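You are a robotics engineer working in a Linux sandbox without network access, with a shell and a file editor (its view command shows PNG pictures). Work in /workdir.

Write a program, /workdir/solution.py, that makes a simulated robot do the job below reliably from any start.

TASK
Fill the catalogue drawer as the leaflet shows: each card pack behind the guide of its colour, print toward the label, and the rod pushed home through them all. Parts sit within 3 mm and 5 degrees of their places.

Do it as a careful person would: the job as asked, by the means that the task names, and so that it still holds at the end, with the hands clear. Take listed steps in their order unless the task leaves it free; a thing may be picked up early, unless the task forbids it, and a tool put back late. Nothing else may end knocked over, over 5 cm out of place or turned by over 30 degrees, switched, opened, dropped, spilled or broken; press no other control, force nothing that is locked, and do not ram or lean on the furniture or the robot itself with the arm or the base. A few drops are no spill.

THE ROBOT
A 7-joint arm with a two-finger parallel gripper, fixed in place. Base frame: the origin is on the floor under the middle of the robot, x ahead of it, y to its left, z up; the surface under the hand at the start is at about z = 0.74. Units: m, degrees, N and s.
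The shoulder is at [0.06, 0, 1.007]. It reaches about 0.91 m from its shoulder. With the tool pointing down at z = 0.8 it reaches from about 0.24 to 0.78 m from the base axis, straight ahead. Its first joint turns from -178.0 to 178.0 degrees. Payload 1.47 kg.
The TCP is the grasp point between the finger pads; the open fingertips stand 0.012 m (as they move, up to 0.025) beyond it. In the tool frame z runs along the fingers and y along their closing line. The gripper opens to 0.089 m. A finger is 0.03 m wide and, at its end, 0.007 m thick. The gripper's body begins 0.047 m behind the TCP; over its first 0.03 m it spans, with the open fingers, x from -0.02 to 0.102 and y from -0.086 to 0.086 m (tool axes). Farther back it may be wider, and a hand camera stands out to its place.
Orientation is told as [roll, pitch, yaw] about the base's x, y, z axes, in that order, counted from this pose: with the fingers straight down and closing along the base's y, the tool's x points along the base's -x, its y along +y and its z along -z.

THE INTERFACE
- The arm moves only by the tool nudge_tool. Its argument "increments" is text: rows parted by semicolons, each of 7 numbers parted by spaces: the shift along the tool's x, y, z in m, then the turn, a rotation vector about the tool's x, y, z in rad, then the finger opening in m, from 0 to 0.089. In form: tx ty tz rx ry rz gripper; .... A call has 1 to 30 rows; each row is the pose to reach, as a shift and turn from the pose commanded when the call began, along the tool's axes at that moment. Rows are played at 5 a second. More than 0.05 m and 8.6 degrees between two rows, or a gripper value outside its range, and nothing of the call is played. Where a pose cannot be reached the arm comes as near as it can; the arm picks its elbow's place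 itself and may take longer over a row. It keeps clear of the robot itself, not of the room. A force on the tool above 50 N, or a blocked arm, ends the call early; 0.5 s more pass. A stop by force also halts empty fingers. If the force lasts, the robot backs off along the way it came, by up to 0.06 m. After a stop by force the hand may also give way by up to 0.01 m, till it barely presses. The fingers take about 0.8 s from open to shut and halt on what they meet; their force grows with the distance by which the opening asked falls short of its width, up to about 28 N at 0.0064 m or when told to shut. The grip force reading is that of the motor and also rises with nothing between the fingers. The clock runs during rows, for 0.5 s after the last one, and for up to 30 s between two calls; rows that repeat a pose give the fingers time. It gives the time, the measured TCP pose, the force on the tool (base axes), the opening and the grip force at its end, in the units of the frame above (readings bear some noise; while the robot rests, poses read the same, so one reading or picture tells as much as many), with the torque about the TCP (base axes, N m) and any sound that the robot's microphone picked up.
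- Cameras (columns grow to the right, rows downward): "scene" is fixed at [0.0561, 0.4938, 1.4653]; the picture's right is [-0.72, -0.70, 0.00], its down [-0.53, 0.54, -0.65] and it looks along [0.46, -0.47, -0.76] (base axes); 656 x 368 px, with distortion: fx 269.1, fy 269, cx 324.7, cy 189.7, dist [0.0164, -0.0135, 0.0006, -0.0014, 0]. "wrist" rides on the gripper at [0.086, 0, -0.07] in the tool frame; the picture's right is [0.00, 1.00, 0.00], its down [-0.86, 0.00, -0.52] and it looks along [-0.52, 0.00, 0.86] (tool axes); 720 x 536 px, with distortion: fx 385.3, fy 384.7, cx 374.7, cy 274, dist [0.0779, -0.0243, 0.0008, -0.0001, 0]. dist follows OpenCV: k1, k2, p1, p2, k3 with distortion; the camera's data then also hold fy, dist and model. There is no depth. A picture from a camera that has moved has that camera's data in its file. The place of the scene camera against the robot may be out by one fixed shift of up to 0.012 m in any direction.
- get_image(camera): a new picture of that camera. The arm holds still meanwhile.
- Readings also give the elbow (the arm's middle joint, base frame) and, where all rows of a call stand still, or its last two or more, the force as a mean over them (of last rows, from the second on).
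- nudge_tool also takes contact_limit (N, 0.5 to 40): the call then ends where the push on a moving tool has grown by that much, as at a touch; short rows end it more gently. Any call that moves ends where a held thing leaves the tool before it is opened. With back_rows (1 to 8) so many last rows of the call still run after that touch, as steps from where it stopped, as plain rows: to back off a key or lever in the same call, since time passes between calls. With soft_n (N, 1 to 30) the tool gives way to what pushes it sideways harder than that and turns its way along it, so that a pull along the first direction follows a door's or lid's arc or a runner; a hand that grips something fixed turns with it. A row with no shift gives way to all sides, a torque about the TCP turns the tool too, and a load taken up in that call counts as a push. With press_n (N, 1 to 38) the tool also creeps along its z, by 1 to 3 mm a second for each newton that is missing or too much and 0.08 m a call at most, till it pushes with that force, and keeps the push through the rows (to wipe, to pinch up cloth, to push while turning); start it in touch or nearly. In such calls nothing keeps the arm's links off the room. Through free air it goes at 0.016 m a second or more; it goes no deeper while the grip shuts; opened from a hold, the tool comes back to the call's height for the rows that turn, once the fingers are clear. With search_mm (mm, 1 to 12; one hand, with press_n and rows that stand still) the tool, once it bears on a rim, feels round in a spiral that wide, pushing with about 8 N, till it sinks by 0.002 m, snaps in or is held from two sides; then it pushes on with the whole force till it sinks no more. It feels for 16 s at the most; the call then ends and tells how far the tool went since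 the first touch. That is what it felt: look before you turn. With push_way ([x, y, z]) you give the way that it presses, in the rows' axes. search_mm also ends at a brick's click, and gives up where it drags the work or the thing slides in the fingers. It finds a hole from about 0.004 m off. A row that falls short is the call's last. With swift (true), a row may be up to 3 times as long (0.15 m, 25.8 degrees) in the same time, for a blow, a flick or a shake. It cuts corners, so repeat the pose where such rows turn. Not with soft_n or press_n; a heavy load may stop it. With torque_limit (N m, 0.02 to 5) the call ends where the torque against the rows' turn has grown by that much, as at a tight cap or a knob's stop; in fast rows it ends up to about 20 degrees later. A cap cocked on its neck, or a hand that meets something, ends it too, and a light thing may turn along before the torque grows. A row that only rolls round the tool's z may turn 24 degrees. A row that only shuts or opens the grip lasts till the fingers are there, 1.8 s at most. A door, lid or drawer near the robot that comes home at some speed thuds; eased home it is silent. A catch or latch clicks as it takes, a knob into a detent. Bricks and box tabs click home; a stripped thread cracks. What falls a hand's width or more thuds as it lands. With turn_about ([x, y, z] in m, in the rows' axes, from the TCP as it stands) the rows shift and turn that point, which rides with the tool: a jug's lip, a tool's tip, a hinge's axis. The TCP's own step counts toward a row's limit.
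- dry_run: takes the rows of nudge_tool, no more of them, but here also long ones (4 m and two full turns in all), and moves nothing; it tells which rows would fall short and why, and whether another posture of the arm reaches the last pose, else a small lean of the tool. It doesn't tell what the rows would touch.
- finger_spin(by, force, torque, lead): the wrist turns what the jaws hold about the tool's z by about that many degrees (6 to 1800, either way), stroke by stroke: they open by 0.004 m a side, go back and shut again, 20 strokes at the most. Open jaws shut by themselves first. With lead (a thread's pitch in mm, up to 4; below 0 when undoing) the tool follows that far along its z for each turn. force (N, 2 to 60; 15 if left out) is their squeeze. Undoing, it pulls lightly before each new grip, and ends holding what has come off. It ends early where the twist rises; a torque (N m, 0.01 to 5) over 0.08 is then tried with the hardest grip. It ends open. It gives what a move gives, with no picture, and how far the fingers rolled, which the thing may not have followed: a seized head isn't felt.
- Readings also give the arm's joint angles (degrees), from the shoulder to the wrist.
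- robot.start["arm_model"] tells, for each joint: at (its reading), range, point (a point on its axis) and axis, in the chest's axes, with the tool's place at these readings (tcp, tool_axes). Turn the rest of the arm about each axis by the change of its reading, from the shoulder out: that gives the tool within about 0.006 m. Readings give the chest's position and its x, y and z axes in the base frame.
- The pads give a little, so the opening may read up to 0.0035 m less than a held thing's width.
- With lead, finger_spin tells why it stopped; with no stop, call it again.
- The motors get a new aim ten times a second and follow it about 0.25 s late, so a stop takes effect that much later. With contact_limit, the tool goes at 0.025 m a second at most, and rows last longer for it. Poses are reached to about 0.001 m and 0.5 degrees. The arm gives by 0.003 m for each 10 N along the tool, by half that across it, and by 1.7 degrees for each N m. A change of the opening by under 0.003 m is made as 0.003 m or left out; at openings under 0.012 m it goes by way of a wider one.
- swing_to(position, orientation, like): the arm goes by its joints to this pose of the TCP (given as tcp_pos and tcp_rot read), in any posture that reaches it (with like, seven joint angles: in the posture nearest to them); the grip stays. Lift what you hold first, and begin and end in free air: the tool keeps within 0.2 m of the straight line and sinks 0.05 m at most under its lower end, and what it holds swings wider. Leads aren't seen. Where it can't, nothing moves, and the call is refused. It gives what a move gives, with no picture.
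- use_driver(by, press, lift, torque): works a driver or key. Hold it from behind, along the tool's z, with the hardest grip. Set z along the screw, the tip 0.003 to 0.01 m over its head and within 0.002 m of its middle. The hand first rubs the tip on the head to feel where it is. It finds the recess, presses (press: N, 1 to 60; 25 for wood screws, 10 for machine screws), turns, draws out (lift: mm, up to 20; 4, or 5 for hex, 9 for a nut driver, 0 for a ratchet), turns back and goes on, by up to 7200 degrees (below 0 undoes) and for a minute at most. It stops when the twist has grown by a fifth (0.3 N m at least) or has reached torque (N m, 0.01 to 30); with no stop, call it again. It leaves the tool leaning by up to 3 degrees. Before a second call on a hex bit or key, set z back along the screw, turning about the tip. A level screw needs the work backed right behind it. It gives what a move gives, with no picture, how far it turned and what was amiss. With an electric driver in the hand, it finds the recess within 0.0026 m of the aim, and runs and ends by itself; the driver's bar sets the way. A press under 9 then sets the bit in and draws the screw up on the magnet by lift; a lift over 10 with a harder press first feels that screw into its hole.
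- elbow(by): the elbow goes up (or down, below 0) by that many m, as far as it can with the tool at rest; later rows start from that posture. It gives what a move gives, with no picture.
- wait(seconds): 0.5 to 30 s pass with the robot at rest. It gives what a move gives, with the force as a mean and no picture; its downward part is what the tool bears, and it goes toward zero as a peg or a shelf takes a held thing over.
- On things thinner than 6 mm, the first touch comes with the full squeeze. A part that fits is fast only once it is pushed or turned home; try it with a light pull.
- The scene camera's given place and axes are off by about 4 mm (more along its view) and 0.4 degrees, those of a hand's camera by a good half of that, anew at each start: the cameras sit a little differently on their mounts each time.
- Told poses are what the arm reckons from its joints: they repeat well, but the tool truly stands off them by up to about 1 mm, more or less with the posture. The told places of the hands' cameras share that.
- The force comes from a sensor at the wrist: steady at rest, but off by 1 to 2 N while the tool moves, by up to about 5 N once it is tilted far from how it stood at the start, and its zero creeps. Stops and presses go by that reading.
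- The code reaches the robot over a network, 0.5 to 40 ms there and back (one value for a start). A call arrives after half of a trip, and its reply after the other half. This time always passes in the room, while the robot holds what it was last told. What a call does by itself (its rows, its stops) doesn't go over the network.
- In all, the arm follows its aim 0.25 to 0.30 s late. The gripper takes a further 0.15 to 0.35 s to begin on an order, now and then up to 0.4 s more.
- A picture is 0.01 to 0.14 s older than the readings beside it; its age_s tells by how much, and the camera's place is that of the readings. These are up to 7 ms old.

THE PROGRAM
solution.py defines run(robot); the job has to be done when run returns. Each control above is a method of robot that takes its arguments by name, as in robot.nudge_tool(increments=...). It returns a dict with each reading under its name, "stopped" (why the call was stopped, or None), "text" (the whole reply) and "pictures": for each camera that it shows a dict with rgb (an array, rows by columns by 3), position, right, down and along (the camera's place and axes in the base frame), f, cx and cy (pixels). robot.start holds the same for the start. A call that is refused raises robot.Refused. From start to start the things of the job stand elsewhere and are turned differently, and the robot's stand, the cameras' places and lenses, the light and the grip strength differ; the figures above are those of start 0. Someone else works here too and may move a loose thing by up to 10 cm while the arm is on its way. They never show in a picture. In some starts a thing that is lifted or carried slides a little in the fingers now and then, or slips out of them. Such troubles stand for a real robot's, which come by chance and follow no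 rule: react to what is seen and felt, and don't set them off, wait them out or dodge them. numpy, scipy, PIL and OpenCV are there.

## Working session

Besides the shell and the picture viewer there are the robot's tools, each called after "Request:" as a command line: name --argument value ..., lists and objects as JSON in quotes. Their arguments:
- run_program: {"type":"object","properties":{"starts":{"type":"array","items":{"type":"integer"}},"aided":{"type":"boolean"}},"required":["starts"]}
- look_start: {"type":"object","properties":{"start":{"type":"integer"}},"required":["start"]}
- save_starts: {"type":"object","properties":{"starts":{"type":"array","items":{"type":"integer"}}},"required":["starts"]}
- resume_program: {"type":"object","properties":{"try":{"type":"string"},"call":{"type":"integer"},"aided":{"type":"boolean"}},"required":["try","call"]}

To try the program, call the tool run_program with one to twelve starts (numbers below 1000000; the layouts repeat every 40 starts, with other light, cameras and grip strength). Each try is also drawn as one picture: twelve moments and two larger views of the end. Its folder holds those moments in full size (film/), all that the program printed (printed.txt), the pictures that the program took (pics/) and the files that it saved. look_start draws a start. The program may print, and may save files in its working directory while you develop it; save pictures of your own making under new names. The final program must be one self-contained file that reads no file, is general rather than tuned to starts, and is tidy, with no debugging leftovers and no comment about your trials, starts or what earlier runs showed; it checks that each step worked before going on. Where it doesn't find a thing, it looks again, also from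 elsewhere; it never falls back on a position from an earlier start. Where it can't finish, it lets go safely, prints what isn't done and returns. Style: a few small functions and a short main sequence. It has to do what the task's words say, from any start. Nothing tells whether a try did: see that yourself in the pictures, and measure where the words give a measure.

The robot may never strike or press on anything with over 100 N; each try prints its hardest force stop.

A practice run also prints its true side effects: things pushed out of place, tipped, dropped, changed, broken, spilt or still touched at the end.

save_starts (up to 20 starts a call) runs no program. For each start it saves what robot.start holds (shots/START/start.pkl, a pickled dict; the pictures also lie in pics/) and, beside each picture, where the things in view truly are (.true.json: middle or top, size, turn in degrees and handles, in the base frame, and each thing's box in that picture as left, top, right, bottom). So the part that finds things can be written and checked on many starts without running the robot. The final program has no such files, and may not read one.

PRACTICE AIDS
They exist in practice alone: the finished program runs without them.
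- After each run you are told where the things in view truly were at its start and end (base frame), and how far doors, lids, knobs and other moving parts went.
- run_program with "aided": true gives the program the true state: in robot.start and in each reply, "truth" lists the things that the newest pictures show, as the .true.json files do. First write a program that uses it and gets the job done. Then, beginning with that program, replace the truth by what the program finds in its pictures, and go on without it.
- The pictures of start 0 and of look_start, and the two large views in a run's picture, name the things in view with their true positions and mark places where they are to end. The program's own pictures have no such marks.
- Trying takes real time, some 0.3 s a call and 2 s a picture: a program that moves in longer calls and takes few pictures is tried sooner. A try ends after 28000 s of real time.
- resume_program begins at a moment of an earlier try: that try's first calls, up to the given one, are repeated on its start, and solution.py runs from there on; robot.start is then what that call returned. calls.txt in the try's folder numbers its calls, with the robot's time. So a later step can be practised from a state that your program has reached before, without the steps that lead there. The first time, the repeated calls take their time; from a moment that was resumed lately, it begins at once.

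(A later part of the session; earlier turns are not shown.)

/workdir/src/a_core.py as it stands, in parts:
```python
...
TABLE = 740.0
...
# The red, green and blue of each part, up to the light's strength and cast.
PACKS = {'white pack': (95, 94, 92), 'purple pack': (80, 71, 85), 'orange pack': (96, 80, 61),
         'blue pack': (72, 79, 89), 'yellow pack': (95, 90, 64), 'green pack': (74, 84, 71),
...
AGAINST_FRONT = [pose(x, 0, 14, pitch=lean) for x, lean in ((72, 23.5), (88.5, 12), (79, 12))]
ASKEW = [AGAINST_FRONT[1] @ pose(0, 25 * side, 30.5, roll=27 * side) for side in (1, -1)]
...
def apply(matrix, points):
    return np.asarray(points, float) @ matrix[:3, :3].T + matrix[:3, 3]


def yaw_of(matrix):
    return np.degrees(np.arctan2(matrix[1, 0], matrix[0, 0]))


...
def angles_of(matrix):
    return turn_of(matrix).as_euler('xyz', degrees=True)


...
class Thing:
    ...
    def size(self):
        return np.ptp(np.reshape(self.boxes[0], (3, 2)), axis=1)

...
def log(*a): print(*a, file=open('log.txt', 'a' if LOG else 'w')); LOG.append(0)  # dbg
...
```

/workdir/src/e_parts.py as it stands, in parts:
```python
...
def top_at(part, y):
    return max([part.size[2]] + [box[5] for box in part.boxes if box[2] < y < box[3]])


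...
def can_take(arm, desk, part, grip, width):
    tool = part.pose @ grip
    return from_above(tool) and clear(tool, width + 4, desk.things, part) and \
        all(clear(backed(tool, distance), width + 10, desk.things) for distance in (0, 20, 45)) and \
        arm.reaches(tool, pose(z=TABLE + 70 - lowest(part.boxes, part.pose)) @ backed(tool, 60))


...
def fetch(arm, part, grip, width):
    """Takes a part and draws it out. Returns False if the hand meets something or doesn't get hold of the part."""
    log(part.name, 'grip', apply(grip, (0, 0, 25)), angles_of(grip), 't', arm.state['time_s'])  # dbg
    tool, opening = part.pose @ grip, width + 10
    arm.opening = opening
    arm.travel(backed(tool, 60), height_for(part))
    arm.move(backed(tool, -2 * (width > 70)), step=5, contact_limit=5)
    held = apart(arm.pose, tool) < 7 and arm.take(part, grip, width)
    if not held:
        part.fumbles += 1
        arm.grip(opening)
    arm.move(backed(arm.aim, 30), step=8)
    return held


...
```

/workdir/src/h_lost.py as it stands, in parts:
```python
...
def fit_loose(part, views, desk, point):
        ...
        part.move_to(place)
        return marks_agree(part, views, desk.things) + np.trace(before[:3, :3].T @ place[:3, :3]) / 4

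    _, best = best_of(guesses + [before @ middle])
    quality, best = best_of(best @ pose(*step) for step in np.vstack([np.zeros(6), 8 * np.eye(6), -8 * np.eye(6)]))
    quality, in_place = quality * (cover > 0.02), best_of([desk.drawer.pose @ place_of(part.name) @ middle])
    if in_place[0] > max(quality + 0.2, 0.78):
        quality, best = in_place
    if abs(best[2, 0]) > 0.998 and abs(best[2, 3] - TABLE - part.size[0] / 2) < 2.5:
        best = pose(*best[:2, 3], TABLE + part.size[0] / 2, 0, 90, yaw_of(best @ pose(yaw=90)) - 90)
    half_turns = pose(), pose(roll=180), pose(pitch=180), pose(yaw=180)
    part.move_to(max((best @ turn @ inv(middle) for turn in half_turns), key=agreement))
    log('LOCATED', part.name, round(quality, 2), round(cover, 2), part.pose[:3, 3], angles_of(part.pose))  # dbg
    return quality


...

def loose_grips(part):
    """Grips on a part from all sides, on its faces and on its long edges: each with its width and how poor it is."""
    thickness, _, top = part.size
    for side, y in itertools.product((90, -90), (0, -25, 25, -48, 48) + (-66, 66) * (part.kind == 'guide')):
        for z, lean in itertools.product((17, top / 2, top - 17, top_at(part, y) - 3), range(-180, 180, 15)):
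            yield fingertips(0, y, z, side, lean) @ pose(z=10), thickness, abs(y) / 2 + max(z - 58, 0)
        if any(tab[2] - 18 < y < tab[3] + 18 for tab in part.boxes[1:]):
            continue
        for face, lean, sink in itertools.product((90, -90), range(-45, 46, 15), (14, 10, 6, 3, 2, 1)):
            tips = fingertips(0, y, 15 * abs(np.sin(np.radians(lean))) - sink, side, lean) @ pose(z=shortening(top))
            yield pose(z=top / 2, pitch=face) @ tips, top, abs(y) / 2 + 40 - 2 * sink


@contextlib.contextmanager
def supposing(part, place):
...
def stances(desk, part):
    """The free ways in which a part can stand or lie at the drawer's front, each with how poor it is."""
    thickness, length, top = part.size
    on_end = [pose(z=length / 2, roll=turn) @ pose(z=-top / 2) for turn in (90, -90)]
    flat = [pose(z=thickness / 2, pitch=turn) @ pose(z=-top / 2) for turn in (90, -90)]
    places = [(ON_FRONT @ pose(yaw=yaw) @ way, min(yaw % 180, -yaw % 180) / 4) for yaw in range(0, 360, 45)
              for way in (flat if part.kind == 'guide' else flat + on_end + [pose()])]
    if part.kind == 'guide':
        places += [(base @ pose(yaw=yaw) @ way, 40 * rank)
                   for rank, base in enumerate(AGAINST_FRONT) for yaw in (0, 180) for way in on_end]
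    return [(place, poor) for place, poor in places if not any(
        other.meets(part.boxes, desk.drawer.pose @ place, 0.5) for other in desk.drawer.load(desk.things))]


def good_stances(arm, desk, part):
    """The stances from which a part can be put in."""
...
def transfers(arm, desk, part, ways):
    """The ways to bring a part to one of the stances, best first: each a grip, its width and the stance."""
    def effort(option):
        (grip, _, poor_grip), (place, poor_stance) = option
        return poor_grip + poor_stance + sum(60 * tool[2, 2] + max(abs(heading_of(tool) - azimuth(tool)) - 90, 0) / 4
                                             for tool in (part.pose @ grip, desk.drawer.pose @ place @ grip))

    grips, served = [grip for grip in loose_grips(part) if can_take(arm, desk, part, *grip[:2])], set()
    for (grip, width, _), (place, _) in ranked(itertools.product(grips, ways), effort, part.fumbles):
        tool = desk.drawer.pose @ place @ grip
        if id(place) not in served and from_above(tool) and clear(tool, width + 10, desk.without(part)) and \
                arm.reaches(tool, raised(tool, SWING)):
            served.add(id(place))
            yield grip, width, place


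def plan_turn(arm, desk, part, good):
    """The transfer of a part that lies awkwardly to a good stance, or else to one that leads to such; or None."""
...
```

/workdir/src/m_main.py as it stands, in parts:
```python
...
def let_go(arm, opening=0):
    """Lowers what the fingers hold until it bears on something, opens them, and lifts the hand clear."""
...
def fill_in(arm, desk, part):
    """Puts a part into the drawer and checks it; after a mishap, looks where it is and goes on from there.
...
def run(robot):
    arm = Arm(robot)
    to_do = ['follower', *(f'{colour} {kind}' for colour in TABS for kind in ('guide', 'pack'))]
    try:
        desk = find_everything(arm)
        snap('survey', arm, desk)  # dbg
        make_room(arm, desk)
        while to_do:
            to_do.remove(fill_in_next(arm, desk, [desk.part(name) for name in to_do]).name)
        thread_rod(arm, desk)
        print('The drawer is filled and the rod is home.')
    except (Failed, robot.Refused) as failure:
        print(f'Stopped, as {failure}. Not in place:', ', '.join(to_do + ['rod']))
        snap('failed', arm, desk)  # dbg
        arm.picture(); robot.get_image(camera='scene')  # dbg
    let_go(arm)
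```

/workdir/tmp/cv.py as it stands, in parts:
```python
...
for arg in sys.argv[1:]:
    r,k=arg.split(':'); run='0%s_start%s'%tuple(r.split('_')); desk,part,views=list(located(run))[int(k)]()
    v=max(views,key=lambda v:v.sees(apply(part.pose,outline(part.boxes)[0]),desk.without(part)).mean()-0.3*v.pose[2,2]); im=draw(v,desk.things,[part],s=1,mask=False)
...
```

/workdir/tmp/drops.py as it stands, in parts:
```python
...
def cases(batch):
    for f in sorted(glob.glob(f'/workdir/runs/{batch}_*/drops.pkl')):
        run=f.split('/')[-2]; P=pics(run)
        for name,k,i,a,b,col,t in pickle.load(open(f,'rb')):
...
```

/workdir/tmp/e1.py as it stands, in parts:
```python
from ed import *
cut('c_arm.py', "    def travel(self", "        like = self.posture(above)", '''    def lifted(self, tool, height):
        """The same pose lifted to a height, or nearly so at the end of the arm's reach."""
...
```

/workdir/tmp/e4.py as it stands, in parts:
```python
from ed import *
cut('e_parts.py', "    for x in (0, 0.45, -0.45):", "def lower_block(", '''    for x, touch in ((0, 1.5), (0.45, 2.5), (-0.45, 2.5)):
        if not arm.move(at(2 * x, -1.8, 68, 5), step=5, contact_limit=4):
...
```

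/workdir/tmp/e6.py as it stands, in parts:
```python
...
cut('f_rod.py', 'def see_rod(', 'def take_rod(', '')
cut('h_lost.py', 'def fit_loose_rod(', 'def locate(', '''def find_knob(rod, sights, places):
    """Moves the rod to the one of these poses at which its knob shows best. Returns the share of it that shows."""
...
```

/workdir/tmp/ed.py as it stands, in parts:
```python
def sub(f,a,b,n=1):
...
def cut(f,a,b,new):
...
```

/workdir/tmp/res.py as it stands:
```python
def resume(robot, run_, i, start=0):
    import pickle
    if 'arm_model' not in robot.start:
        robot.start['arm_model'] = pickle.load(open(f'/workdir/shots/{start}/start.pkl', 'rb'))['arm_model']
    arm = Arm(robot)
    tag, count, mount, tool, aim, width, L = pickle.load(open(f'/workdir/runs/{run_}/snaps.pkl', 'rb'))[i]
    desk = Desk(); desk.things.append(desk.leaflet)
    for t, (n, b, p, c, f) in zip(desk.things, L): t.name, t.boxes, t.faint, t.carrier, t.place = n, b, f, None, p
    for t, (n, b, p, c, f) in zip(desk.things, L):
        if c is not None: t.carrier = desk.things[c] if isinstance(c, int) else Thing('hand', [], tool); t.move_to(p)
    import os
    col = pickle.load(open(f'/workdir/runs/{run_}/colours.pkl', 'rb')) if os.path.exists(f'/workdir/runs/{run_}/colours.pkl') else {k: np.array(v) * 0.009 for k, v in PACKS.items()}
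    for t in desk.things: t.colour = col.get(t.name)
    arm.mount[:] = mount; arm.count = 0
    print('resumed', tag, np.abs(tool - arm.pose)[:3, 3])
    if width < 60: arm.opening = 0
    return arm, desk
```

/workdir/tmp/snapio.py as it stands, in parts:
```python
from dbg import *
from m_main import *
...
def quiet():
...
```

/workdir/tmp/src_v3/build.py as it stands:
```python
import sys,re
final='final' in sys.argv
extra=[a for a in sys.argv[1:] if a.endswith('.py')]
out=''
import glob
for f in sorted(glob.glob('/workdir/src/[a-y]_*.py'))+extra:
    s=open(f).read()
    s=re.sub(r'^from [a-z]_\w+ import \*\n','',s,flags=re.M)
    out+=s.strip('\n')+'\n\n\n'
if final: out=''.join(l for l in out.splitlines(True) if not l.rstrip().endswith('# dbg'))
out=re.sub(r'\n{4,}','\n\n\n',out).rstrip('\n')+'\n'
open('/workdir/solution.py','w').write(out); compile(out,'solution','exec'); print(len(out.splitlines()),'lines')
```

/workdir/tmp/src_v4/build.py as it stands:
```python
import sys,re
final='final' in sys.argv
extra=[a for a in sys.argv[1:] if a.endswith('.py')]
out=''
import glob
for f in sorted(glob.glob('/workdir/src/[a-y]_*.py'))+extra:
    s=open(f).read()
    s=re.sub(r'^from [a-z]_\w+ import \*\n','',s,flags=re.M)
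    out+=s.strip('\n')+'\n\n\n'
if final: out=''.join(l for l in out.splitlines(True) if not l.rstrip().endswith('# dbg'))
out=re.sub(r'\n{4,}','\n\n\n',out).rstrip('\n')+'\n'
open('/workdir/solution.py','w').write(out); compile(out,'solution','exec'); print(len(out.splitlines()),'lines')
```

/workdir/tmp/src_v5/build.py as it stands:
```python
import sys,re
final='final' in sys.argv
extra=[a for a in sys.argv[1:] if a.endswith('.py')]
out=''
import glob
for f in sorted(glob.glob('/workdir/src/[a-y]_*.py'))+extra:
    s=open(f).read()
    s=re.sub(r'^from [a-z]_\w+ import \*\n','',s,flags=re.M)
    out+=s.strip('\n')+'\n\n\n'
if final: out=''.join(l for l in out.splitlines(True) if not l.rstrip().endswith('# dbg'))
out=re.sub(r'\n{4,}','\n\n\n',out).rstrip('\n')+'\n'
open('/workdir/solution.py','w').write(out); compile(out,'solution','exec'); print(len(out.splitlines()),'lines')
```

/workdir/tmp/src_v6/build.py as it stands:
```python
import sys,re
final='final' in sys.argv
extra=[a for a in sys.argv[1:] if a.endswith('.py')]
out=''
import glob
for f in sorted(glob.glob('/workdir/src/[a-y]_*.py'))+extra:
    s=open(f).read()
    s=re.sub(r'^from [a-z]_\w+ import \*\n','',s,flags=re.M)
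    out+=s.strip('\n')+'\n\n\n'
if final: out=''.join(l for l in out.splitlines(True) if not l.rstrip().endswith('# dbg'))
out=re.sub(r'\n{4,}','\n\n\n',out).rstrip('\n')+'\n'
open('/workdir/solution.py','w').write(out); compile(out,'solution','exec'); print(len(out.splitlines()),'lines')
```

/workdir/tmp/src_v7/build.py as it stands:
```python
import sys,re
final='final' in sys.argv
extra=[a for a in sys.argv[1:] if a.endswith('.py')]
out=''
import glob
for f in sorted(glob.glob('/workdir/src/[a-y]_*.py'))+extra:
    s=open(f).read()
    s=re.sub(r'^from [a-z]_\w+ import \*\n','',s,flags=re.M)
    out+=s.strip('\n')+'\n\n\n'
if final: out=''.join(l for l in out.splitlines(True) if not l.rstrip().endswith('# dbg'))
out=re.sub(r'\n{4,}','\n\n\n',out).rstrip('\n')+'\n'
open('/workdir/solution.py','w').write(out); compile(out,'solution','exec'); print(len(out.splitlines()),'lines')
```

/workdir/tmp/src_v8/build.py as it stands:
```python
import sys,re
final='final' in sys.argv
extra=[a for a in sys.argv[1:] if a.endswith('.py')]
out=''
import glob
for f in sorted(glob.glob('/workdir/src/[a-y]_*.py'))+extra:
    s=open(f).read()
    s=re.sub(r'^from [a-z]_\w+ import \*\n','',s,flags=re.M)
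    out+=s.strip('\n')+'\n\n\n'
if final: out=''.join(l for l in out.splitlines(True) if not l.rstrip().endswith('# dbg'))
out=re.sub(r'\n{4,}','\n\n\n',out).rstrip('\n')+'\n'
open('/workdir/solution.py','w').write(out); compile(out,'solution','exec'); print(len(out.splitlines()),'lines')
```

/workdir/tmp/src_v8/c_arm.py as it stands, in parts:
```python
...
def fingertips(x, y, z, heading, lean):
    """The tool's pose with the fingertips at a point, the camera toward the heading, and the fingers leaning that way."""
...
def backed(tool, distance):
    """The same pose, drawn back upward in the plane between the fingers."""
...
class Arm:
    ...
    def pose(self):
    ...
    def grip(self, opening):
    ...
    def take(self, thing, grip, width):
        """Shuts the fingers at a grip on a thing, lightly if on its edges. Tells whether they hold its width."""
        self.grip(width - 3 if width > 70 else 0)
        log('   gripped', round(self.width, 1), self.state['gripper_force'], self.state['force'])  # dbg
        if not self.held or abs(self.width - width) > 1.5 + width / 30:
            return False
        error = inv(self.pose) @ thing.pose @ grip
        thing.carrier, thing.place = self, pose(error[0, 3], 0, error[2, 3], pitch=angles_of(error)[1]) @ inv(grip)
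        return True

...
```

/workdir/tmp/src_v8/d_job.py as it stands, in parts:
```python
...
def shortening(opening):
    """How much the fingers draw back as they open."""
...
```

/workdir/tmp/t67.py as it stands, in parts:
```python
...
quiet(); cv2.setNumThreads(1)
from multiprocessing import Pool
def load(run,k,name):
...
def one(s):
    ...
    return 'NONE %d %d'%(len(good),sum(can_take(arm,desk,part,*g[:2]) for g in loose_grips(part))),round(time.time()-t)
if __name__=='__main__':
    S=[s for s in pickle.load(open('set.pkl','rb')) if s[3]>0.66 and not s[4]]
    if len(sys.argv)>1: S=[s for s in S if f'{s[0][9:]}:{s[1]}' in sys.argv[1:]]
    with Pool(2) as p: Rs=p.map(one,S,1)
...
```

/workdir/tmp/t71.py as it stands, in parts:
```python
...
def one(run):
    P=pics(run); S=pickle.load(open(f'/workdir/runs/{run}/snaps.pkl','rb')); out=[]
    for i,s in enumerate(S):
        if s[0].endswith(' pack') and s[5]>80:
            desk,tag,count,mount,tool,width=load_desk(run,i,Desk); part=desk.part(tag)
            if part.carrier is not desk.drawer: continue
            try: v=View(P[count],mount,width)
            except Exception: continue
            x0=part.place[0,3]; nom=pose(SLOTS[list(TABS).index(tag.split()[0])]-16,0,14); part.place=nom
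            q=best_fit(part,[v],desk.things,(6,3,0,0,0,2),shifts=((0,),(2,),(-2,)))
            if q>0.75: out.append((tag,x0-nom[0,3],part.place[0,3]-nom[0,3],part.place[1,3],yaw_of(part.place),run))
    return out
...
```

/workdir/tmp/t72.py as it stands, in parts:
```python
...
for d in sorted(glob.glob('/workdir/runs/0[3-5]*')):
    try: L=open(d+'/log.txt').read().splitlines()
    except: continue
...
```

View /workdir/tmp/a.png

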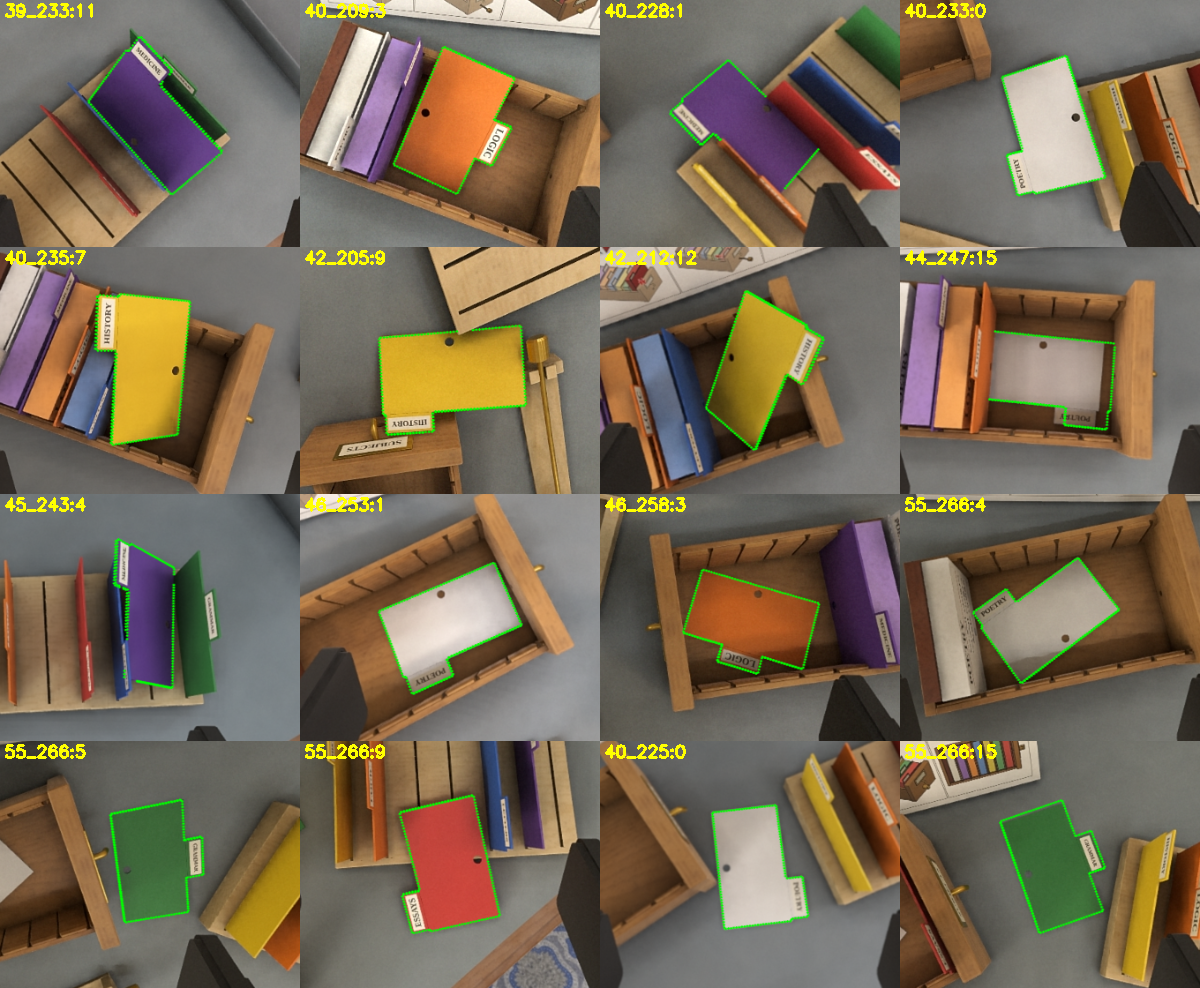

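```bash
cd /workdir; cp -r src tmp/src_v9; cat tmp/ed.py; cd src; PYTHONPATH=/workdir/tmp python - <<'E'
from ed import *
cut('h_lost.py','def loose_grips(part):','@contextlib.contextmanager','''def face_grips(part):
    """Grips on a part's faces from all sides: each the tool's pose on the part, the width held and how poor it is."""
    thickness, _, top = part.size
    for side, y in itertools.product((90, -90), (0, -25, 25, -48, 48) + (-66, 66) * (part.kind == 'guide')):
        for z, lean in itertools.product((17, top / 2, top - 17, top_at(part, y) - 3), range(-180, 180, 15)):
            yield fingertips(0, y, z, side, lean) @ pose(z=10), thickness, abs(y) / 2 + max(z - 58, 0)


def edge_grips(part):
    """Likewise the grips on a part's long edges, and on the ends of its tab."""
    thickness, _, top = part.size
    spans = [(pose(0, y, top / 2), top, 40 + abs(y) / 2) for y in range(-60, 61, 12)] + \\
        [(pose(0, np.mean(tab[2:4]), z, roll=90), 45, z - 10) for tab in part.boxes[1:] for z in (86, 92)]
    for (middle, width, poor), face, side, lean, sink in itertools.product(
            spans, (90, -90), (90, -90), range(-60, 61, 15), (8, -1.5, 3 - thickness / 2)):
        corner = fingertips(0, 0, -sink, side, lean) @ pose(-15 * np.sign(lean), 0, shortening(width))
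        yield middle @ pose(pitch=face) @ corner, width, poor + abs(lean) / 5 - 2 * sink


''')
sub('h_lost.py',"""    grips, served = [grip for grip in loose_grips(part) if can_take(arm, desk, part, *grip[:2])], set()
""","""    grips = [grip for grip in (*face_grips(part), *edge_grips(part)) if can_take(arm, desk, part, *grip[:2])]
    served = set()
""")
sub('h_lost.py',"""                   for rank, base in enumerate(AGAINST_FRONT) for yaw in (0, 180) for way in on_end]
""","""                   for rank, base in enumerate(AGAINST_FRONT) for yaw in (0, 180) for way in on_end]
        places += [(base @ pose(yaw=yaw), 0) for base in ASKEW for yaw in (0, 180)]
""")
sub('h_lost.py',"""    if abs(best[2, 0]) > 0.998 and abs(best[2, 3] - TABLE - part.size[0] / 2) < 2.5:
        best = pose(*best[:2, 3], TABLE + part.size[0] / 2, 0, 90, yaw_of(best @ pose(yaw=90)) - 90)
""","""    for height in TABLE + LEVELS + part.size[0] / 2:
        if abs(best[2, 0]) > 0.998 and abs(best[2, 3] - height) < 2:
            best = pose(*best[:2, 3], height, 0, 90, yaw_of(best @ pose(yaw=90)) - 90)
""")
sub('h_lost.py',"RAYS = ","""# The heights of the table, the drawer's floor and the stands.
LEVELS = np.array([0, 14, 18, 26])
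RAYS = """)
sub('e_parts.py',"backed(tool, -2 * (width > 70))","backed(tool, -4.5 * (width > 40))")
sub('c_arm.py',"width - 3 if width > 70 else 0","width - 3 if width > 40 else 0")
E
cd ../tmp; cat > t73.py <<'E'
from t67 import *
for lean in (-30,30):
    t=fingertips(0,0,0,90,lean)@pose(-15*np.sign(lean)); print(apply(t,[(15,0,25),(-15,0,25)]))
import cProfile,pstats
arm,desk,part=load('046_start258',3,'orange guide')
pr=cProfile.Profile(); pr.enable(); print(one(('046_start258',3,'orange guide',1,0))); pr.disable(); pstats.Stats(pr).sort_stats('cumtime').print_stats(16)
E
python t73.py | cut -c1-150 | grep -v "^$"
```

```text
def sub(f,a,b,n=1):
    f='/workdir/src/'+f; s=open(f).read(); assert s.count(a)>=1,(f,a); open(f,'w').write(s.replace(a,b) if n==0 else s.replace(a,b,n))
def cut(f,a,b,new):
    f='/workdir/src/'+f; s=open(f).read(); i=s.index(a); j=s.index(b,i) if b else len(s); open(f,'w').write(s[:i]+new+s[j:])
[[  0.    25.98 -15.  ]
 [  0.     0.    -0.  ]]
[[  0.     0.     0.  ]
 [ -0.   -25.98 -15.  ]]Traceback (most recent call last):
  File "/workdir/tmp/t73.py", line 6, in <module>
    pr=cProfile.Profile(); pr.enable(); print(one(('046_start258',3,'orange guide',1,0))); pr.disable(); pstats.Stats(pr).sort_stats('cumtime').print_stats(16)
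                                              ~~~^^^^^^^^^^^^^^^^^^^^^^^^^^^^^^^^^^^^^^^
  File "/workdir/tmp/t67.py", line 13, in one
    return 'NONE %d %d'%(len(good),sum(can_take(arm,desk,part,*g[:2]) for g in loose_grips(part))),round(time.time()-t)
                                                                               ^^^^^^^^^^^
NameError: name 'loose_grips' is not defined. Did you mean: 'face_grips'?
```

```bash
cd /workdir/tmp; sed -i 's/pose(-15 \* np.sign(lean), 0/pose(15 * np.sign(lean), 0/' ../src/h_lost.py; sed -i 's/^from multiprocessing import Pool/from multiprocessing import Pool\nloose_grips=lambda part:[*face_grips(part),*edge_grips(part)]/' t67.py; python t73.py | cut -c1-150 | grep -v "^$" | tail -21
```

```text
('detour 90guide', 57)
         67705618 function calls (67095756 primitive calls) in 57.067 seconds
   Ordered by: cumulative time
   List reduced from 207 to 16 due to restriction <16>
   ncalls  tottime  percall  cumtime  percall filename:lineno(function)
        1    0.000    0.000   57.067   57.067 /workdir/tmp/t67.py:9(one)
       33    0.217    0.007   47.405    1.437 /workdir/src/e_parts.py:45(plan_grip)
        1    0.000    0.000   47.291   47.291 /workdir/src/h_lost.py:241(good_stances)
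       32    0.000    0.000   47.277    1.477 /workdir/src/h_lost.py:243(serves)
    19860    0.857    0.000   43.777    0.002 /workdir/src/d_job.py:13(clear)
17758/15586    0.051    0.000   41.857    0.003 {built-in method builtins.any}
   258732    0.301    0.000   38.804    0.000 /workdir/src/d_job.py:18(<genexpr>)
   468444   11.241    0.000   38.528    0.000 /workdir/src/a_core.py:176(meets)
    15046    0.051    0.000   26.621    0.002 /workdir/src/e_parts.py:32(can_take)
     2631    0.004    0.000   19.750    0.008 {built-in method builtins.all}
     4932    0.012    0.000   11.260    0.002 /workdir/src/e_parts.py:35(<genexpr>)
    76/74    0.000    0.000    9.691    0.131 {built-in method builtins.next}
        1    0.000    0.000    9.644    9.644 /workdir/src/h_lost.py:267(plan_turn)
        5    0.009    0.002    9.631    1.926 /workdir/src/h_lost.py:250(transfers)
        1    0.000    0.000    8.807    8.807 /workdir/src/h_lost.py:269(leads_on)
     1289    0.005    0.000    8.495    0.007 /workdir/src/c_arm.py:92(reaches)
```

```bash
cd /workdir/tmp; cp none.pkl hard.pkl; cat > t74.py <<'E'
from t67 import *
def one(s):
    run,k,name=s[:3]; arm,desk,part=load(run,k,name); t=time.time()
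    good=good_stances(arm,desk,part); G=[g for g in loose_grips(part) if can_take(arm,desk,part,*g[:2])]; p=G and plan_turn(arm,desk,part,good)
    n=[sum(g[1]==w for g in G) for w in (part.size[0],45,part.size[2])]
    r=('turn' if any(np.allclose(p[2],g[0]) for g in good) else 'detour')+' %d w%d'%(abs(angles_of(p[2])[1]),p[1]) if p else 'NONE'
    return f'{run[1:3]}_{run[9:]}:{k} {name[-5:]} g{len(good)} {n} {r}'.replace('np.int64','').replace('(','').replace(')','')
if __name__=='__main__':
    S=[s for s in pickle.load(open('hard.pkl','rb')) if s[0]!='046_start255']+[('055_start270',2,'purple pack'),('055_start270',4,'purple pack')][1:]
    if len(sys.argv)>1: S=[s for s in S if f'{s[0][9:]}:{s[1]}' in sys.argv[1:]]
    with Pool(2) as p: Rs=p.map(one,S,1)
    for k in ('turn','detour','NONE'): print('; '.join(r for r in Rs if k in r)); print()
E
time python t74.py
```

```text
39_233:15 guide g6 [0, 4, 0] turn 12 w45; 39_236:3 lower g20 [0, 0, 31] turn 0 w78; 40_209:3 guide g10 [0, 8, 0] turn 12 w45; 40_225:0 guide g10 [0, 1, 5] turn 12 w45; 40_233:0 guide g6 [0, 25, 0] turn 23 w45; 40_235:7 guide g13 [0, 58, 8] turn 11 w45; 40_235:13 guide g3 [0, 37, 13] turn 11 w75; 42_212:12 guide g10 [0, 29, 9] turn 23 w75; 42_212:14 guide g10 [0, 29, 7] turn 23 w75; 42_230:9 guide g8 [0, 31, 0] turn 11 w45; 45_243:4 guide g9 [0, 8, 0] turn 11 w45; 45_243:16 guide g2 [0, 20, 57] turn 11 w75; 46_253:1 guide g10 [0, 2, 20] turn 23 w75; 55_266:4 guide g6 [0, 0, 2] turn 23 w75; 55_266:9 guide g6 [0, 23, 28] turn 23 w75; 55_270:4  pack g18 [0, 0, 8] turn 0 w75

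40_228:1 guide g10 [0, 0, 13] detour 89 w75; 42_205:5  pack g15 [0, 0, 5] detour 89 w75; 44_247:15 guide g6 [0, 0, 7] detour 89 w75; 46_258:3 guide g8 [0, 0, 1] detour 90 w75; 55_266:5 guide g6 [0, 1, 0] detour 90 w45; 55_266:7 guide g6 [0, 4, 0] detour 90 w45

39_233:11 guide g6 [0, 0, 0] NONE; 39_236:2 lower g20 [0, 0, 0] NONE; 40_225:17 guide g10 [0, 0, 0] NONE; 40_228:4 guide g10 [0, 0, 0] NONE; 42_205:4  pack g15 [0, 0, 0] NONE; 42_205:9 guide g6 [0, 0, 0] NONE; 42_205:10 guide g6 [0, 0, 0] NONE; 42_205:15 guide g5 [0, 0, 0] NONE; 42_205:18 guide g1 [0, 0, 0] NONE; 42_205:19 guide g1 [0, 0, 0] NONE; 42_205:28  pack g7 [0, 0, 0] NONE; 42_96:15 guide g1 [0, 8, 11] NONE; 42_96:19 guide g1 [0, 0, 0] NONE; 44_247:19 guide g6 [0, 0, 0] NONE; 45_243:11 guide g2 [0, 14, 0] NONE; 55_266:0 guide g6 [0, 0, 0] NONE; 55_266:1 guide g6 [0, 0, 0] NONE; 55_266:3 guide g6 [0, 0, 0] NONE; 55_266:15 guide g1 [0, 1, 38] NONE; 55_266:26 guide g0 [0, 0, 21] NONE; 55_270:14  pack g18 [0, 0, 0] NONE; 55_270:15  pack g18 [0, 0, 0] NONE

real	8m11.942s
user	16m12.633s
sys	0m0.138s
```

```bash
cd /workdir/tmp; cat > mkcases.py <<'E'
# usage: mkcases.py 55_266:4 ... -> cases.py + prints try/call for resume_program
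import sys,pickle
out=[]
for arg in sys.argv[1:]:
    r,k=arg.split(':'); run='0%s_start%s'%tuple(r.split('_')); d=f'/workdir/runs/{run}'
    S=pickle.load(open(d+'/snaps.pkl','rb')); i=[n for n,s in enumerate(S) if s[0]=='located'][int(k)]
    name=[' '.join(l.split()[1:3]) if l.split()[2] in('guide','pack') else l.split()[1] for l in open(d+'/log.txt') if l.startswith('LOCATED')][int(k)]
    call=[l.split() for l in open(d+'/calls.txt') if 'get_image' in l][S[i][1]-1]
    out.append((run,i,name,S[i][3][:3,3].round(1).tolist())); print(run,call[0],name)
open('cases.py','w').write('CASES = '+repr(out)+'\n')
E
cat > x24.py <<'E'
def run(robot):
    run_, i, name, _ = min(CASES, key=lambda c: np.linalg.norm(1000 * np.array(robot.start['tcp_pos']) - c[3]))
    arm, desk = resume(robot, run_, i, int(run_[9:]) % 40)
    print(name, fill_in(arm, desk, desk.part(name)))
    let_go(arm)
E
python mkcases.py 55_266:4 46_258:3 46_253:1 40_209:3 40_233:0 40_235:7 42_230:9 45_243:4 55_270:4 40_225:0 40_228:1; cd ../src; python build.py ../tmp/res.py ../tmp/cases.py ../tmp/x24.py
```

```text
055_start266 246 white guide
046_start258 317 orange guide
046_start253 134 white guide
040_start209 260 orange guide
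040_start233 95 white guide
040_start235 461 yellow guide
042_start230 587 red guide
045_start243 251 purple guide
055_start270 254 purple pack
040_start225 109 white guide
040_start228 163 purple guide
1733 lines
```

Request:
resume_program --try "055_start266" --call 246

```text
start 266: the program ran to its end; ended at 1347 s after 320 calls; force stops 1, the hardest at 50 N; side effects: none; picture: runs/056_start266/film.png
truly, at the start (base frame, m): catalogue drawer middle [0.684, -0.123, 0.787], turned -88.0 degrees; guide card middle [0.602, -0.463, 0.793], turned -125.0 degrees; card pack middle [0.651, 0.24, 0.783], turned -82.0 degrees; guide card middle [0.54, -0.551, 0.793], turned -125.0 degrees; card pack middle [0.472, 0.315, 0.783], turned -90.0 degrees; guide card middle [0.663, -0.374, 0.793], turned -125.0 degrees; card pack middle [0.474, 0.147, 0.783], turned -90.0 degrees; guide card middle [0.581, -0.492, 0.793], turned -125.0 degrees; card pack middle [0.659, 0.184, 0.783], turned -82.0 degrees; guide card middle [0.643, -0.403, 0.793], turned -125.0 degrees; card pack middle [0.473, 0.203, 0.783], turned -90.0 degrees; guide card middle [0.561, -0.522, 0.793], turned -125.0 degrees; card pack middle [0.643, 0.295, 0.783], turned -82.0 degrees; guide card middle [0.622, -0.433, 0.793], turned -125.0 degrees; card pack middle [0.473, 0.259, 0.783], turned -90.0 degrees; follower block middle [0.667, 0.129, 0.785], turned -82.0 degrees
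truly, at the end (base frame, m): catalogue drawer middle [0.694, -0.093, 0.787], turned -84.0 degrees; guide card middle [0.568, -0.477, 0.793], turned -125.0 degrees; card pack middle [0.651, 0.24, 0.783], turned -82.0 degrees; guide card middle [0.507, -0.566, 0.793], turned -125.0 degrees; card pack middle [0.472, 0.315, 0.783], turned -90.0 degrees; guide card middle [0.63, -0.388, 0.793], turned -125.0 degrees; card pack middle [0.474, 0.147, 0.783], turned -90.0 degrees; guide card middle [0.548, -0.506, 0.793], turned -125.0 degrees; card pack middle [0.659, 0.184, 0.783], turned -82.0 degrees; guide card middle [0.609, -0.417, 0.793], turned -125.0 degrees; card pack middle [0.473, 0.203, 0.783], turned -90.0 degrees; guide card middle [0.527, -0.536, 0.793], turned -125.0 degrees; card pack middle [0.643, 0.295, 0.783], turned -82.0 degrees; guide card middle [0.707, -0.196, 0.825], turned -84.0 degrees; card pack middle [0.684, -0.006, 0.791], turned -84.0 degrees; follower block middle [0.682, 0.028, 0.793], turned -84.0 degrees
resumed located [0.2 0.2 0.2]
white guide False
```

Request:
resume_program --try "040_start233" --call 95

```text
start 233: the program ran to its end; ended at 728 s after 189 calls; force stops 0; side effects: none; picture: runs/057_start233/film.png
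truly, at the start (base frame, m): catalogue drawer middle [0.654, 0.062, 0.787], turned -79.0 degrees; guide card middle [0.512, -0.293, 0.793], turned -84.0 degrees; card pack middle [0.652, 0.399, 0.783], turned -100.0 degrees; guide card middle [0.524, -0.4, 0.793], turned -84.0 degrees; card pack middle [0.453, 0.451, 0.783], turned -89.0 degrees; guide card middle [0.5, -0.185, 0.793], turned -84.0 degrees; card pack middle [0.457, 0.283, 0.783], turned -89.0 degrees; guide card middle [0.516, -0.329, 0.793], turned -84.0 degrees; card pack middle [0.643, 0.344, 0.783], turned -100.0 degrees; guide card middle [0.504, -0.221, 0.793], turned -84.0 degrees; card pack middle [0.456, 0.339, 0.783], turned -89.0 degrees; guide card middle [0.52, -0.364, 0.793], turned -84.0 degrees; card pack middle [0.662, 0.454, 0.783], turned -100.0 degrees; guide card middle [0.508, -0.257, 0.793], turned -84.0 degrees; card pack middle [0.454, 0.395, 0.783], turned -89.0 degrees; follower block middle [0.634, 0.289, 0.785], turned -100.0 degrees
truly, at the end (base frame, m): catalogue drawer middle [0.653, 0.062, 0.787], turned -78.0 degrees; guide card middle [0.512, -0.293, 0.793], turned -84.0 degrees; card pack middle [0.652, 0.399, 0.783], turned -100.0 degrees; guide card middle [0.524, -0.4, 0.793], turned -84.0 degrees; card pack middle [0.453, 0.451, 0.783], turned -89.0 degrees; guide card middle [0.5, -0.186, 0.793], turned -84.0 degrees; card pack middle [0.457, 0.283, 0.783], turned -89.0 degrees; guide card middle [0.516, -0.329, 0.793], turned -84.0 degrees; card pack middle [0.643, 0.344, 0.783], turned -100.0 degrees; guide card middle [0.504, -0.221, 0.793], turned -84.0 degrees; card pack middle [0.456, 0.339, 0.783], turned -89.0 degrees; guide card middle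 [0.52, -0.364, 0.793], turned -84.0 degrees; card pack middle [0.662, 0.454, 0.783], turned -100.0 degrees; guide card middle [0.636, 0.15, 0.801], turned -79.0 degrees; card pack middle [0.454, 0.395, 0.783], turned -89.0 degrees; follower block middle [0.628, 0.186, 0.793], turned -79.0 degrees
resumed located [0.2 0.1 0. ]
white guide True
```

Request:
resume_program --try "046_start258" --call 317

```text
start 258: the program ran to its end; ended at 1656 s after 267 calls; force stops 0; side effects: none; picture: runs/058_start258/film.png
truly, at the start (base frame, m): catalogue drawer middle [0.624, -0.064, 0.787], turned 79.0 degrees; guide card middle [0.564, -0.443, 0.793], turned -81.0 degrees; card pack middle [0.686, 0.267, 0.783], turned -98.0 degrees; guide card middle [0.58, -0.55, 0.793], turned -81.0 degrees; card pack middle [0.425, 0.323, 0.783], turned -91.0 degrees; guide card middle [0.548, -0.336, 0.793], turned -81.0 degrees; card pack middle [0.422, 0.155, 0.783], turned -91.0 degrees; guide card middle [0.569, -0.479, 0.793], turned -81.0 degrees; card pack middle [0.678, 0.211, 0.783], turned -98.0 degrees; guide card middle [0.553, -0.372, 0.793], turned -81.0 degrees; card pack middle [0.423, 0.211, 0.783], turned -91.0 degrees; guide card middle [0.574, -0.514, 0.793], turned -81.0 degrees; card pack middle [0.694, 0.322, 0.783], turned -98.0 degrees; guide card middle [0.558, -0.408, 0.793], turned -81.0 degrees; card pack middle [0.424, 0.267, 0.783], turned -91.0 degrees; follower block middle [0.67, 0.156, 0.785], turned -98.0 degrees
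truly, at the end (base frame, m): catalogue drawer middle [0.616, -0.061, 0.787], turned 102.0 degrees; guide card middle [0.531, -0.418, 0.793], turned -103.0 degrees; card pack middle [0.686, 0.266, 0.783], turned -98.0 degrees; guide card middle [0.505, -0.524, 0.793], turned -103.0 degrees; card pack middle [0.425, 0.323, 0.783], turned -91.0 degrees; guide card middle [0.553, -0.313, 0.793], turned -104.0 degrees; card pack middle [0.422, 0.155, 0.783], turned -91.0 degrees; guide card middle [0.522, -0.454, 0.793], turned -103.0 degrees; card pack middle [0.678, 0.211, 0.783], turned -98.0 degrees; guide card middle [0.597, -0.029, 0.755], turned 103.0 degrees; card pack middle [0.423, 0.211, 0.783], turned -91.0 degrees; guide card middle [0.628, -0.118, 0.801], turned 102.0 degrees; card pack middle [0.632, -0.13, 0.791], turned 102.0 degrees; guide card middle [0.635, -0.149, 0.801], turned 102.0 degrees; card pack middle [0.639, -0.164, 0.791], turned 103.0 degrees; follower block middle [0.644, -0.184, 0.793], turned 103.0 degrees
resumed located [0.2 0.1 0. ]
orange guide False
```

Request:
resume_program --try "040_start209" --call 260

```text
start 209: the program ran to its end; ended at 606 s after 64 calls; force stops 0; side effects: none; picture: runs/059_start209/film.png
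truly, at the start (base frame, m): catalogue drawer middle [0.601, 0.037, 0.787], turned -114.0 degrees; guide card middle [0.408, -0.344, 0.793], turned -107.0 degrees; card pack middle [0.584, 0.369, 0.783], turned -77.0 degrees; guide card middle [0.377, -0.448, 0.793], turned -107.0 degrees; card pack middle [0.379, 0.416, 0.783], turned -81.0 degrees; guide card middle [0.439, -0.241, 0.793], turned -107.0 degrees; card pack middle [0.405, 0.251, 0.783], turned -81.0 degrees; guide card middle [0.398, -0.379, 0.793], turned -107.0 degrees; card pack middle [0.597, 0.315, 0.783], turned -77.0 degrees; guide card middle [0.429, -0.275, 0.793], turned -107.0 degrees; card pack middle [0.396, 0.306, 0.783], turned -81.0 degrees; guide card middle [0.388, -0.413, 0.793], turned -107.0 degrees; card pack middle [0.572, 0.424, 0.783], turned -77.0 degrees; guide card middle [0.419, -0.31, 0.793], turned -107.0 degrees; card pack middle [0.388, 0.361, 0.783], turned -81.0 degrees; follower block middle [0.609, 0.26, 0.785], turned -77.0 degrees
truly, at the end (base frame, m): catalogue drawer middle [0.607, 0.071, 0.787], turned -101.0 degrees; guide card middle [0.409, -0.344, 0.793], turned -107.0 degrees; card pack middle [0.585, 0.371, 0.783], turned -78.0 degrees; guide card middle [0.378, -0.447, 0.793], turned -107.0 degrees; card pack middle [0.379, 0.416, 0.783], turned -81.0 degrees; guide card middle [0.439, -0.24, 0.793], turned -107.0 degrees; card pack middle [0.405, 0.251, 0.783], turned -81.0 degrees; guide card middle [0.398, -0.378, 0.793], turned -107.0 degrees; card pack middle [0.597, 0.316, 0.783], turned -78.0 degrees; guide card middle [0.612, 0.097, 0.801], turned -101.0 degrees; card pack middle [0.396, 0.306, 0.783], turned -81.0 degrees; guide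 card middle [0.619, 0.127, 0.801], turned -101.0 degrees; card pack middle [0.622, 0.143, 0.791], turned -102.0 degrees; guide card middle [0.624, 0.159, 0.801], turned -101.0 degrees; card pack middle [0.627, 0.175, 0.791], turned -101.0 degrees; follower block middle [0.631, 0.194, 0.793], turned -101.0 degrees
resumed located [0.1 0.1 0.2]
orange guide True
```

```bash
cd /workdir; cat > tmp/lg.sh <<'E'
#!/bin/bash
# usage: lg.sh run maxchars
grep -v "^   drawer\|swing\|^   hand" /workdir/runs/$1*/log.txt | sed 's/LOCATED [a-z]*\( guide\| pack\)\?/\nLOC/; s/^[a-z]* [a-z]* grip/G/; s/ t [0-9.]*$//; s/SET DOWN [a-z]* [a-z]*/SET/; s/stop.* limit/stop/; s/REGRASP/RG/' | sed -E 's/([0-9]{2,3})\.[0-9]?\b/\1/g; s/([0-9])\.( |\])/\1\2/g; s/ +/ /g; s/\[ /[/g; s/ \]/]/g; s/stop [^[]*/stop /' | tr '\n' '|' | sed 's/||/\n/g' | head -c $2; echo
E
chmod +x tmp/lg.sh; for r in 056 057 058 059; do echo == $r; tmp/lg.sh $r 1500; done
```

```text
== 056
|LOC 0.98 0.56 [659 -97 755] [-149 -90 0]|RG 75 [180 -15 -59] [-90 -23 180]|G [-2.1 16 37] [-90 0 75]| gripped 75 17 [-1.1, 0.1, 4.2]| stop [4.8 -42 -3.2] [-0.2, -0.6, -0.4]|DROPPED stopped in row 7: [486 -78 1008] 643 stops so far: |FAILED a part slipped out of the fingers
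LOC 0.88 0.57 [505 -139 768] [-104 -71 13]|RG 75 [175 -11 0.8] [-90 -23 180]|G [-7.2 16 37] [-90 -0 60]| gripped 75 16 [-0.6, -0.3, 0.1]| stop [0.2 0.3 -10] [-1.4, 0.3, 0.5]|SET [-0.2 -0.3 26] [-1.4, 0.3, 0.5]| stop [11 -36 18] [-0.8, -0.4, -0.2]
LOC 1.0 0.67 [733 -127 755] [4.7 -90 0]|RG 75 [180 -15 94] [-90 -23 180]|G [-2.1 16 37] [-90 0 75]| gripped 75 18 [0.7, -0.2, 3.2]| stop [0.3 0.5 -3.9] [-0.8, -0.1, 0.3]|SET [-0.3 -0.5 -0.1] [-0.8, -0.1, 0.3]| stop [13 -54 23] [-0.8, -0.1, -0.1]
LOC 0.74 0.39 [741 -186 816] [-89 -24 95]|G [0 -44 48] [180 -20 90]| stop [18 -28 -10] [-0.1, -0.7, -0.4]| gripped 2.1 24 [-1.0, -0.7, -0.3]| stop [-9.6 60 4.9] [-0.3, -0.8, -0.7]| stop [-0.6 -0.4 -19] [-1.0, -0.5, 0.3]| down [-0.5 -0.3 79] [-4.6 0 0.2] [-1.0, -0.5, 0.3]|CAUGHT white guide 79| stop [0.6 8.1 -37] [-1.1, -0.5, 0.1]|SET [-0.6 -8.5 39] [-1.1, -0.5, 0.1]
LOC 0.83 0.23 [724 -185 785] [26 12 -84]|G [0 50 48] [180 -10 90]| gripped 2.1 24 [-0.9, -1.1, -0.2]| stop [0.3 0 -21] [-1.1, -0.2, 0.4]| down [0.1 -1.9 81] [-5 -0.1 0] [-1.1, -0.2, 0.4]|CAUGHT white guide 81| stop [0 2.3 -6.4] [-1.6, -0.7, 0.4]|SET [-0.1 -1.5 2.4] [-1.6, -0.7, 0.4]
LOC 0.86 0.22 [728 -185 786] [27 12 -84]|G [0 38 48] [180 0 90]| gripped 2.1 24
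== 057
|LOC 0.96 0.49 [542 -169 768] [-177 -73 95]|RG 45 [179 -16 -82] [-90 -23 180]|G [0.6 -42 86] [-180 90 0]| gripped 42 1.4 [1.1, 0.1, 2.9]
LOC 0.97 0.49 [542 -168 768] [-177 -73 95]|RG 45 [179 -16 -81] [-90 -23 180]|G [0.6 -42 86] [-180 90 0]| gripped 42 0.6 [1.9, 0.5, 4.2]
LOC 0.89 0.49 [542 -169 768] [-178 -74 96]|RG 45 [179 -15 -82] [-90 -23 180]|G [0.6 -42 86] [-180 90 0]| gripped 42 0.0 [-0.8, 0.7, 4.0]
LOC 0.92 0.49 [542 -169 768] [-178 -74 96]|RG 45 [179 -15 -82] [-90 -23 180]|G [0.6 -42 86] [-180 90 0]| gripped 42 0.4 [0.6, 0.3, 2.4]
LOC 0.93 0.49 [542 -169 768] [-178 -73 96]|RG 45 [179 -1.5 -82] [-90 -23 180]|G [1 -42 106] [0 75 -180]| gripped 44 17 [-0.2, 0.2, 8.2]| stop [1.1 -4.2 -2.3] [-0.1, 0.6, -0.9]|SET [-0.4 0.6 0.7] [-0.1, 0.6, -0.9]| stop [37 -95 12] [-0.8, 0.1, -1.1]
LOC 0.82 0.37 [710 -27 816] [-89 -23 101]|G [0 -44 39] [180 -30 90]| stop [-6 -64 -5.6] [-0.7, -0.2, -0.5]| gripped 2.0 24 [0.0, -1.1, 0.4]| stop [0.7 -0.1 -0.3] [-0.2, -0.9, 0.3]| down [-0.5 -2.2 60] [-5 0.2 0.1] [-0.2, -0.9, 0.3]|CAUGHT white guide 60| stop [-1.5 8.2 -39] [-0.5, -1.0, 1.2]|SET [1.9 -10 49] [-0.5, -1.0, 1.2]
LOC 0.83 0.28 [697 -27 786] [28 12 -78]|G [0 50 48] [180 0 90]| gripped 2.0 24 [0.3, -1.9, 0.6]| stop [0 0.2 -9.8] [-0.3, -0.4, 0.3]| stop [5.4 1.5 0.5] [-0.5, -0.3, -0.4]| corner True 0.45 -2.0| down [0 -1.2 5.3] [-0.1 -0.4 -0] [2.0, 0.3, 0.9]| placed 0.96 [-0.3 0.2 -0.2] [-0 0.2 -0.1]|
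== 058
|LOC 0.99 0.48 [646 -39 755] [-167 90 0]|RG 75 [180 -15 77] [-0 90 0]|G [2.1 -16 37] [-90 0 -105]| gripped 73 1.9 [-0.4, 1.6, 5.3]|DROPPED None [612 -21 802] 759 chest position|FAILED a part slipped out of the fingers
LOC 0.99 0.47 [646 -38 755] [-167 90 0]|RG 75 [180 -15 77] [-0 90 0]|G [2.1 -16 37] [-90 0 -105]| stop [-1.2 1 -4.9] [0.1, 1.5, 0.4]| gripped 71 0.1 [0.1, 1.5, 0.4]
LOC 0.98 0.49 [646 -38 755] [-168 90 0]|RG 75 [180 -15 78] [-0 90 0]|G [2.1 -16 37] [-90 0 -105]| stop [-1.4 0.5 -3.6] [0.0, 0.7, 3.3]| gripped 72 1.0 [0.0, 0.7, 3.3]
LOC 0.99 0.48 [646 -37 755] [-168 90 0]|RG 75 [180 -15 78] [-0 90 0]|G [2.1 -16 37] [-90 0 -105]| stop [-1.5 1 -4.9] [-0.2, 1.4, -0.2]| gripped 71 0.0 [-0.2, 1.4, -0.2]
LOC 0.99 0.49 [645 -38 755] [-168 90 0]|RG 75 [180 -15 78] [-0 90 0]|G [2.1 -16 37] [-90 0 -105]| stop [-1.3 0.7 -3.9] [0.4, 1.5, 3.1]| gripped 71 0.7 [0.4, 1.5, 3.1]
LOC 0.99 0.48 [645 -38 755] [-168 90 0]|RG 75 [180 -15 78] [90 90 0]|G [2.1 -16 37] [-90 0 -105]| stop [-1.4 1.1 -4.8] [-0.1, 1.4, -0.1]| gripped 71 0.1 [-0.1, 1.4, -0.1]
LOC 1.0 0.48 [645 -37 755] [-169 90 0]|RG 75 [180 -15 79] [-90 90 0]|G [2.1 -16 37] [-90 0 -105]| stop [-0.8 0.6 -3.8] [0.9, 0.9, 3.3]| gripped 72 1.3 [0.9, 0.9, 3.3]
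LOC 1.0 0.48 [645 -37 755] [-169 90 0]|RG 75 [180 -15 79] [90 90 0]|G [2.1 -16 37] [-90 0 -105]| gripped 68 4.8 [0.6, 1.0, 8.5]
LOC 0.99 0.48 [644 -37 755] [-169 90 0]|RG 75 [180 -15 79] [-135 90 0]|G [2.1 -16 37] [-90 0 -105]| stop [-1.4 0.9 -4.1] [-0.1, 0.9, 3.5]| gripped 7
== 059
|LOC 0.9 0.48 [627 82 785] [95 65 -13]|RG 45 [154 -15 78] [27 12 0]|G [-1 -0 71] [-180 75 -180]| stop [0.7 -0.5 -2.4] [0.1, -1.0, 0.8]| gripped 44 18 [-1.0, -0.8, 4.1]| stop [2.7 -1.2 -4.9] [0.2, -1.2, 0.1]|SET [-1 0.6 1.3] [0.2, -1.2, 0.1]
LOC 0.82 0.17 [611 -27 785] [26 12 -101]|AGAIN near drawer [-30 -0.7]|G [0 44 48] [180 0 90]| gripped 2.1 24 [-0.3, -2.1, 0.3]| stop [3.8 -0.5 0.1] [-0.2, -1.8, -0.3]| corner True 0 -0.1| down [-0.1 0.6 1.2] [-0.2 0 -0.1] [0.0, -3.4, 1.4]| placed 0.86 [-0.3 0.1 -0.1] [-0 0.1 -0.1]|
```

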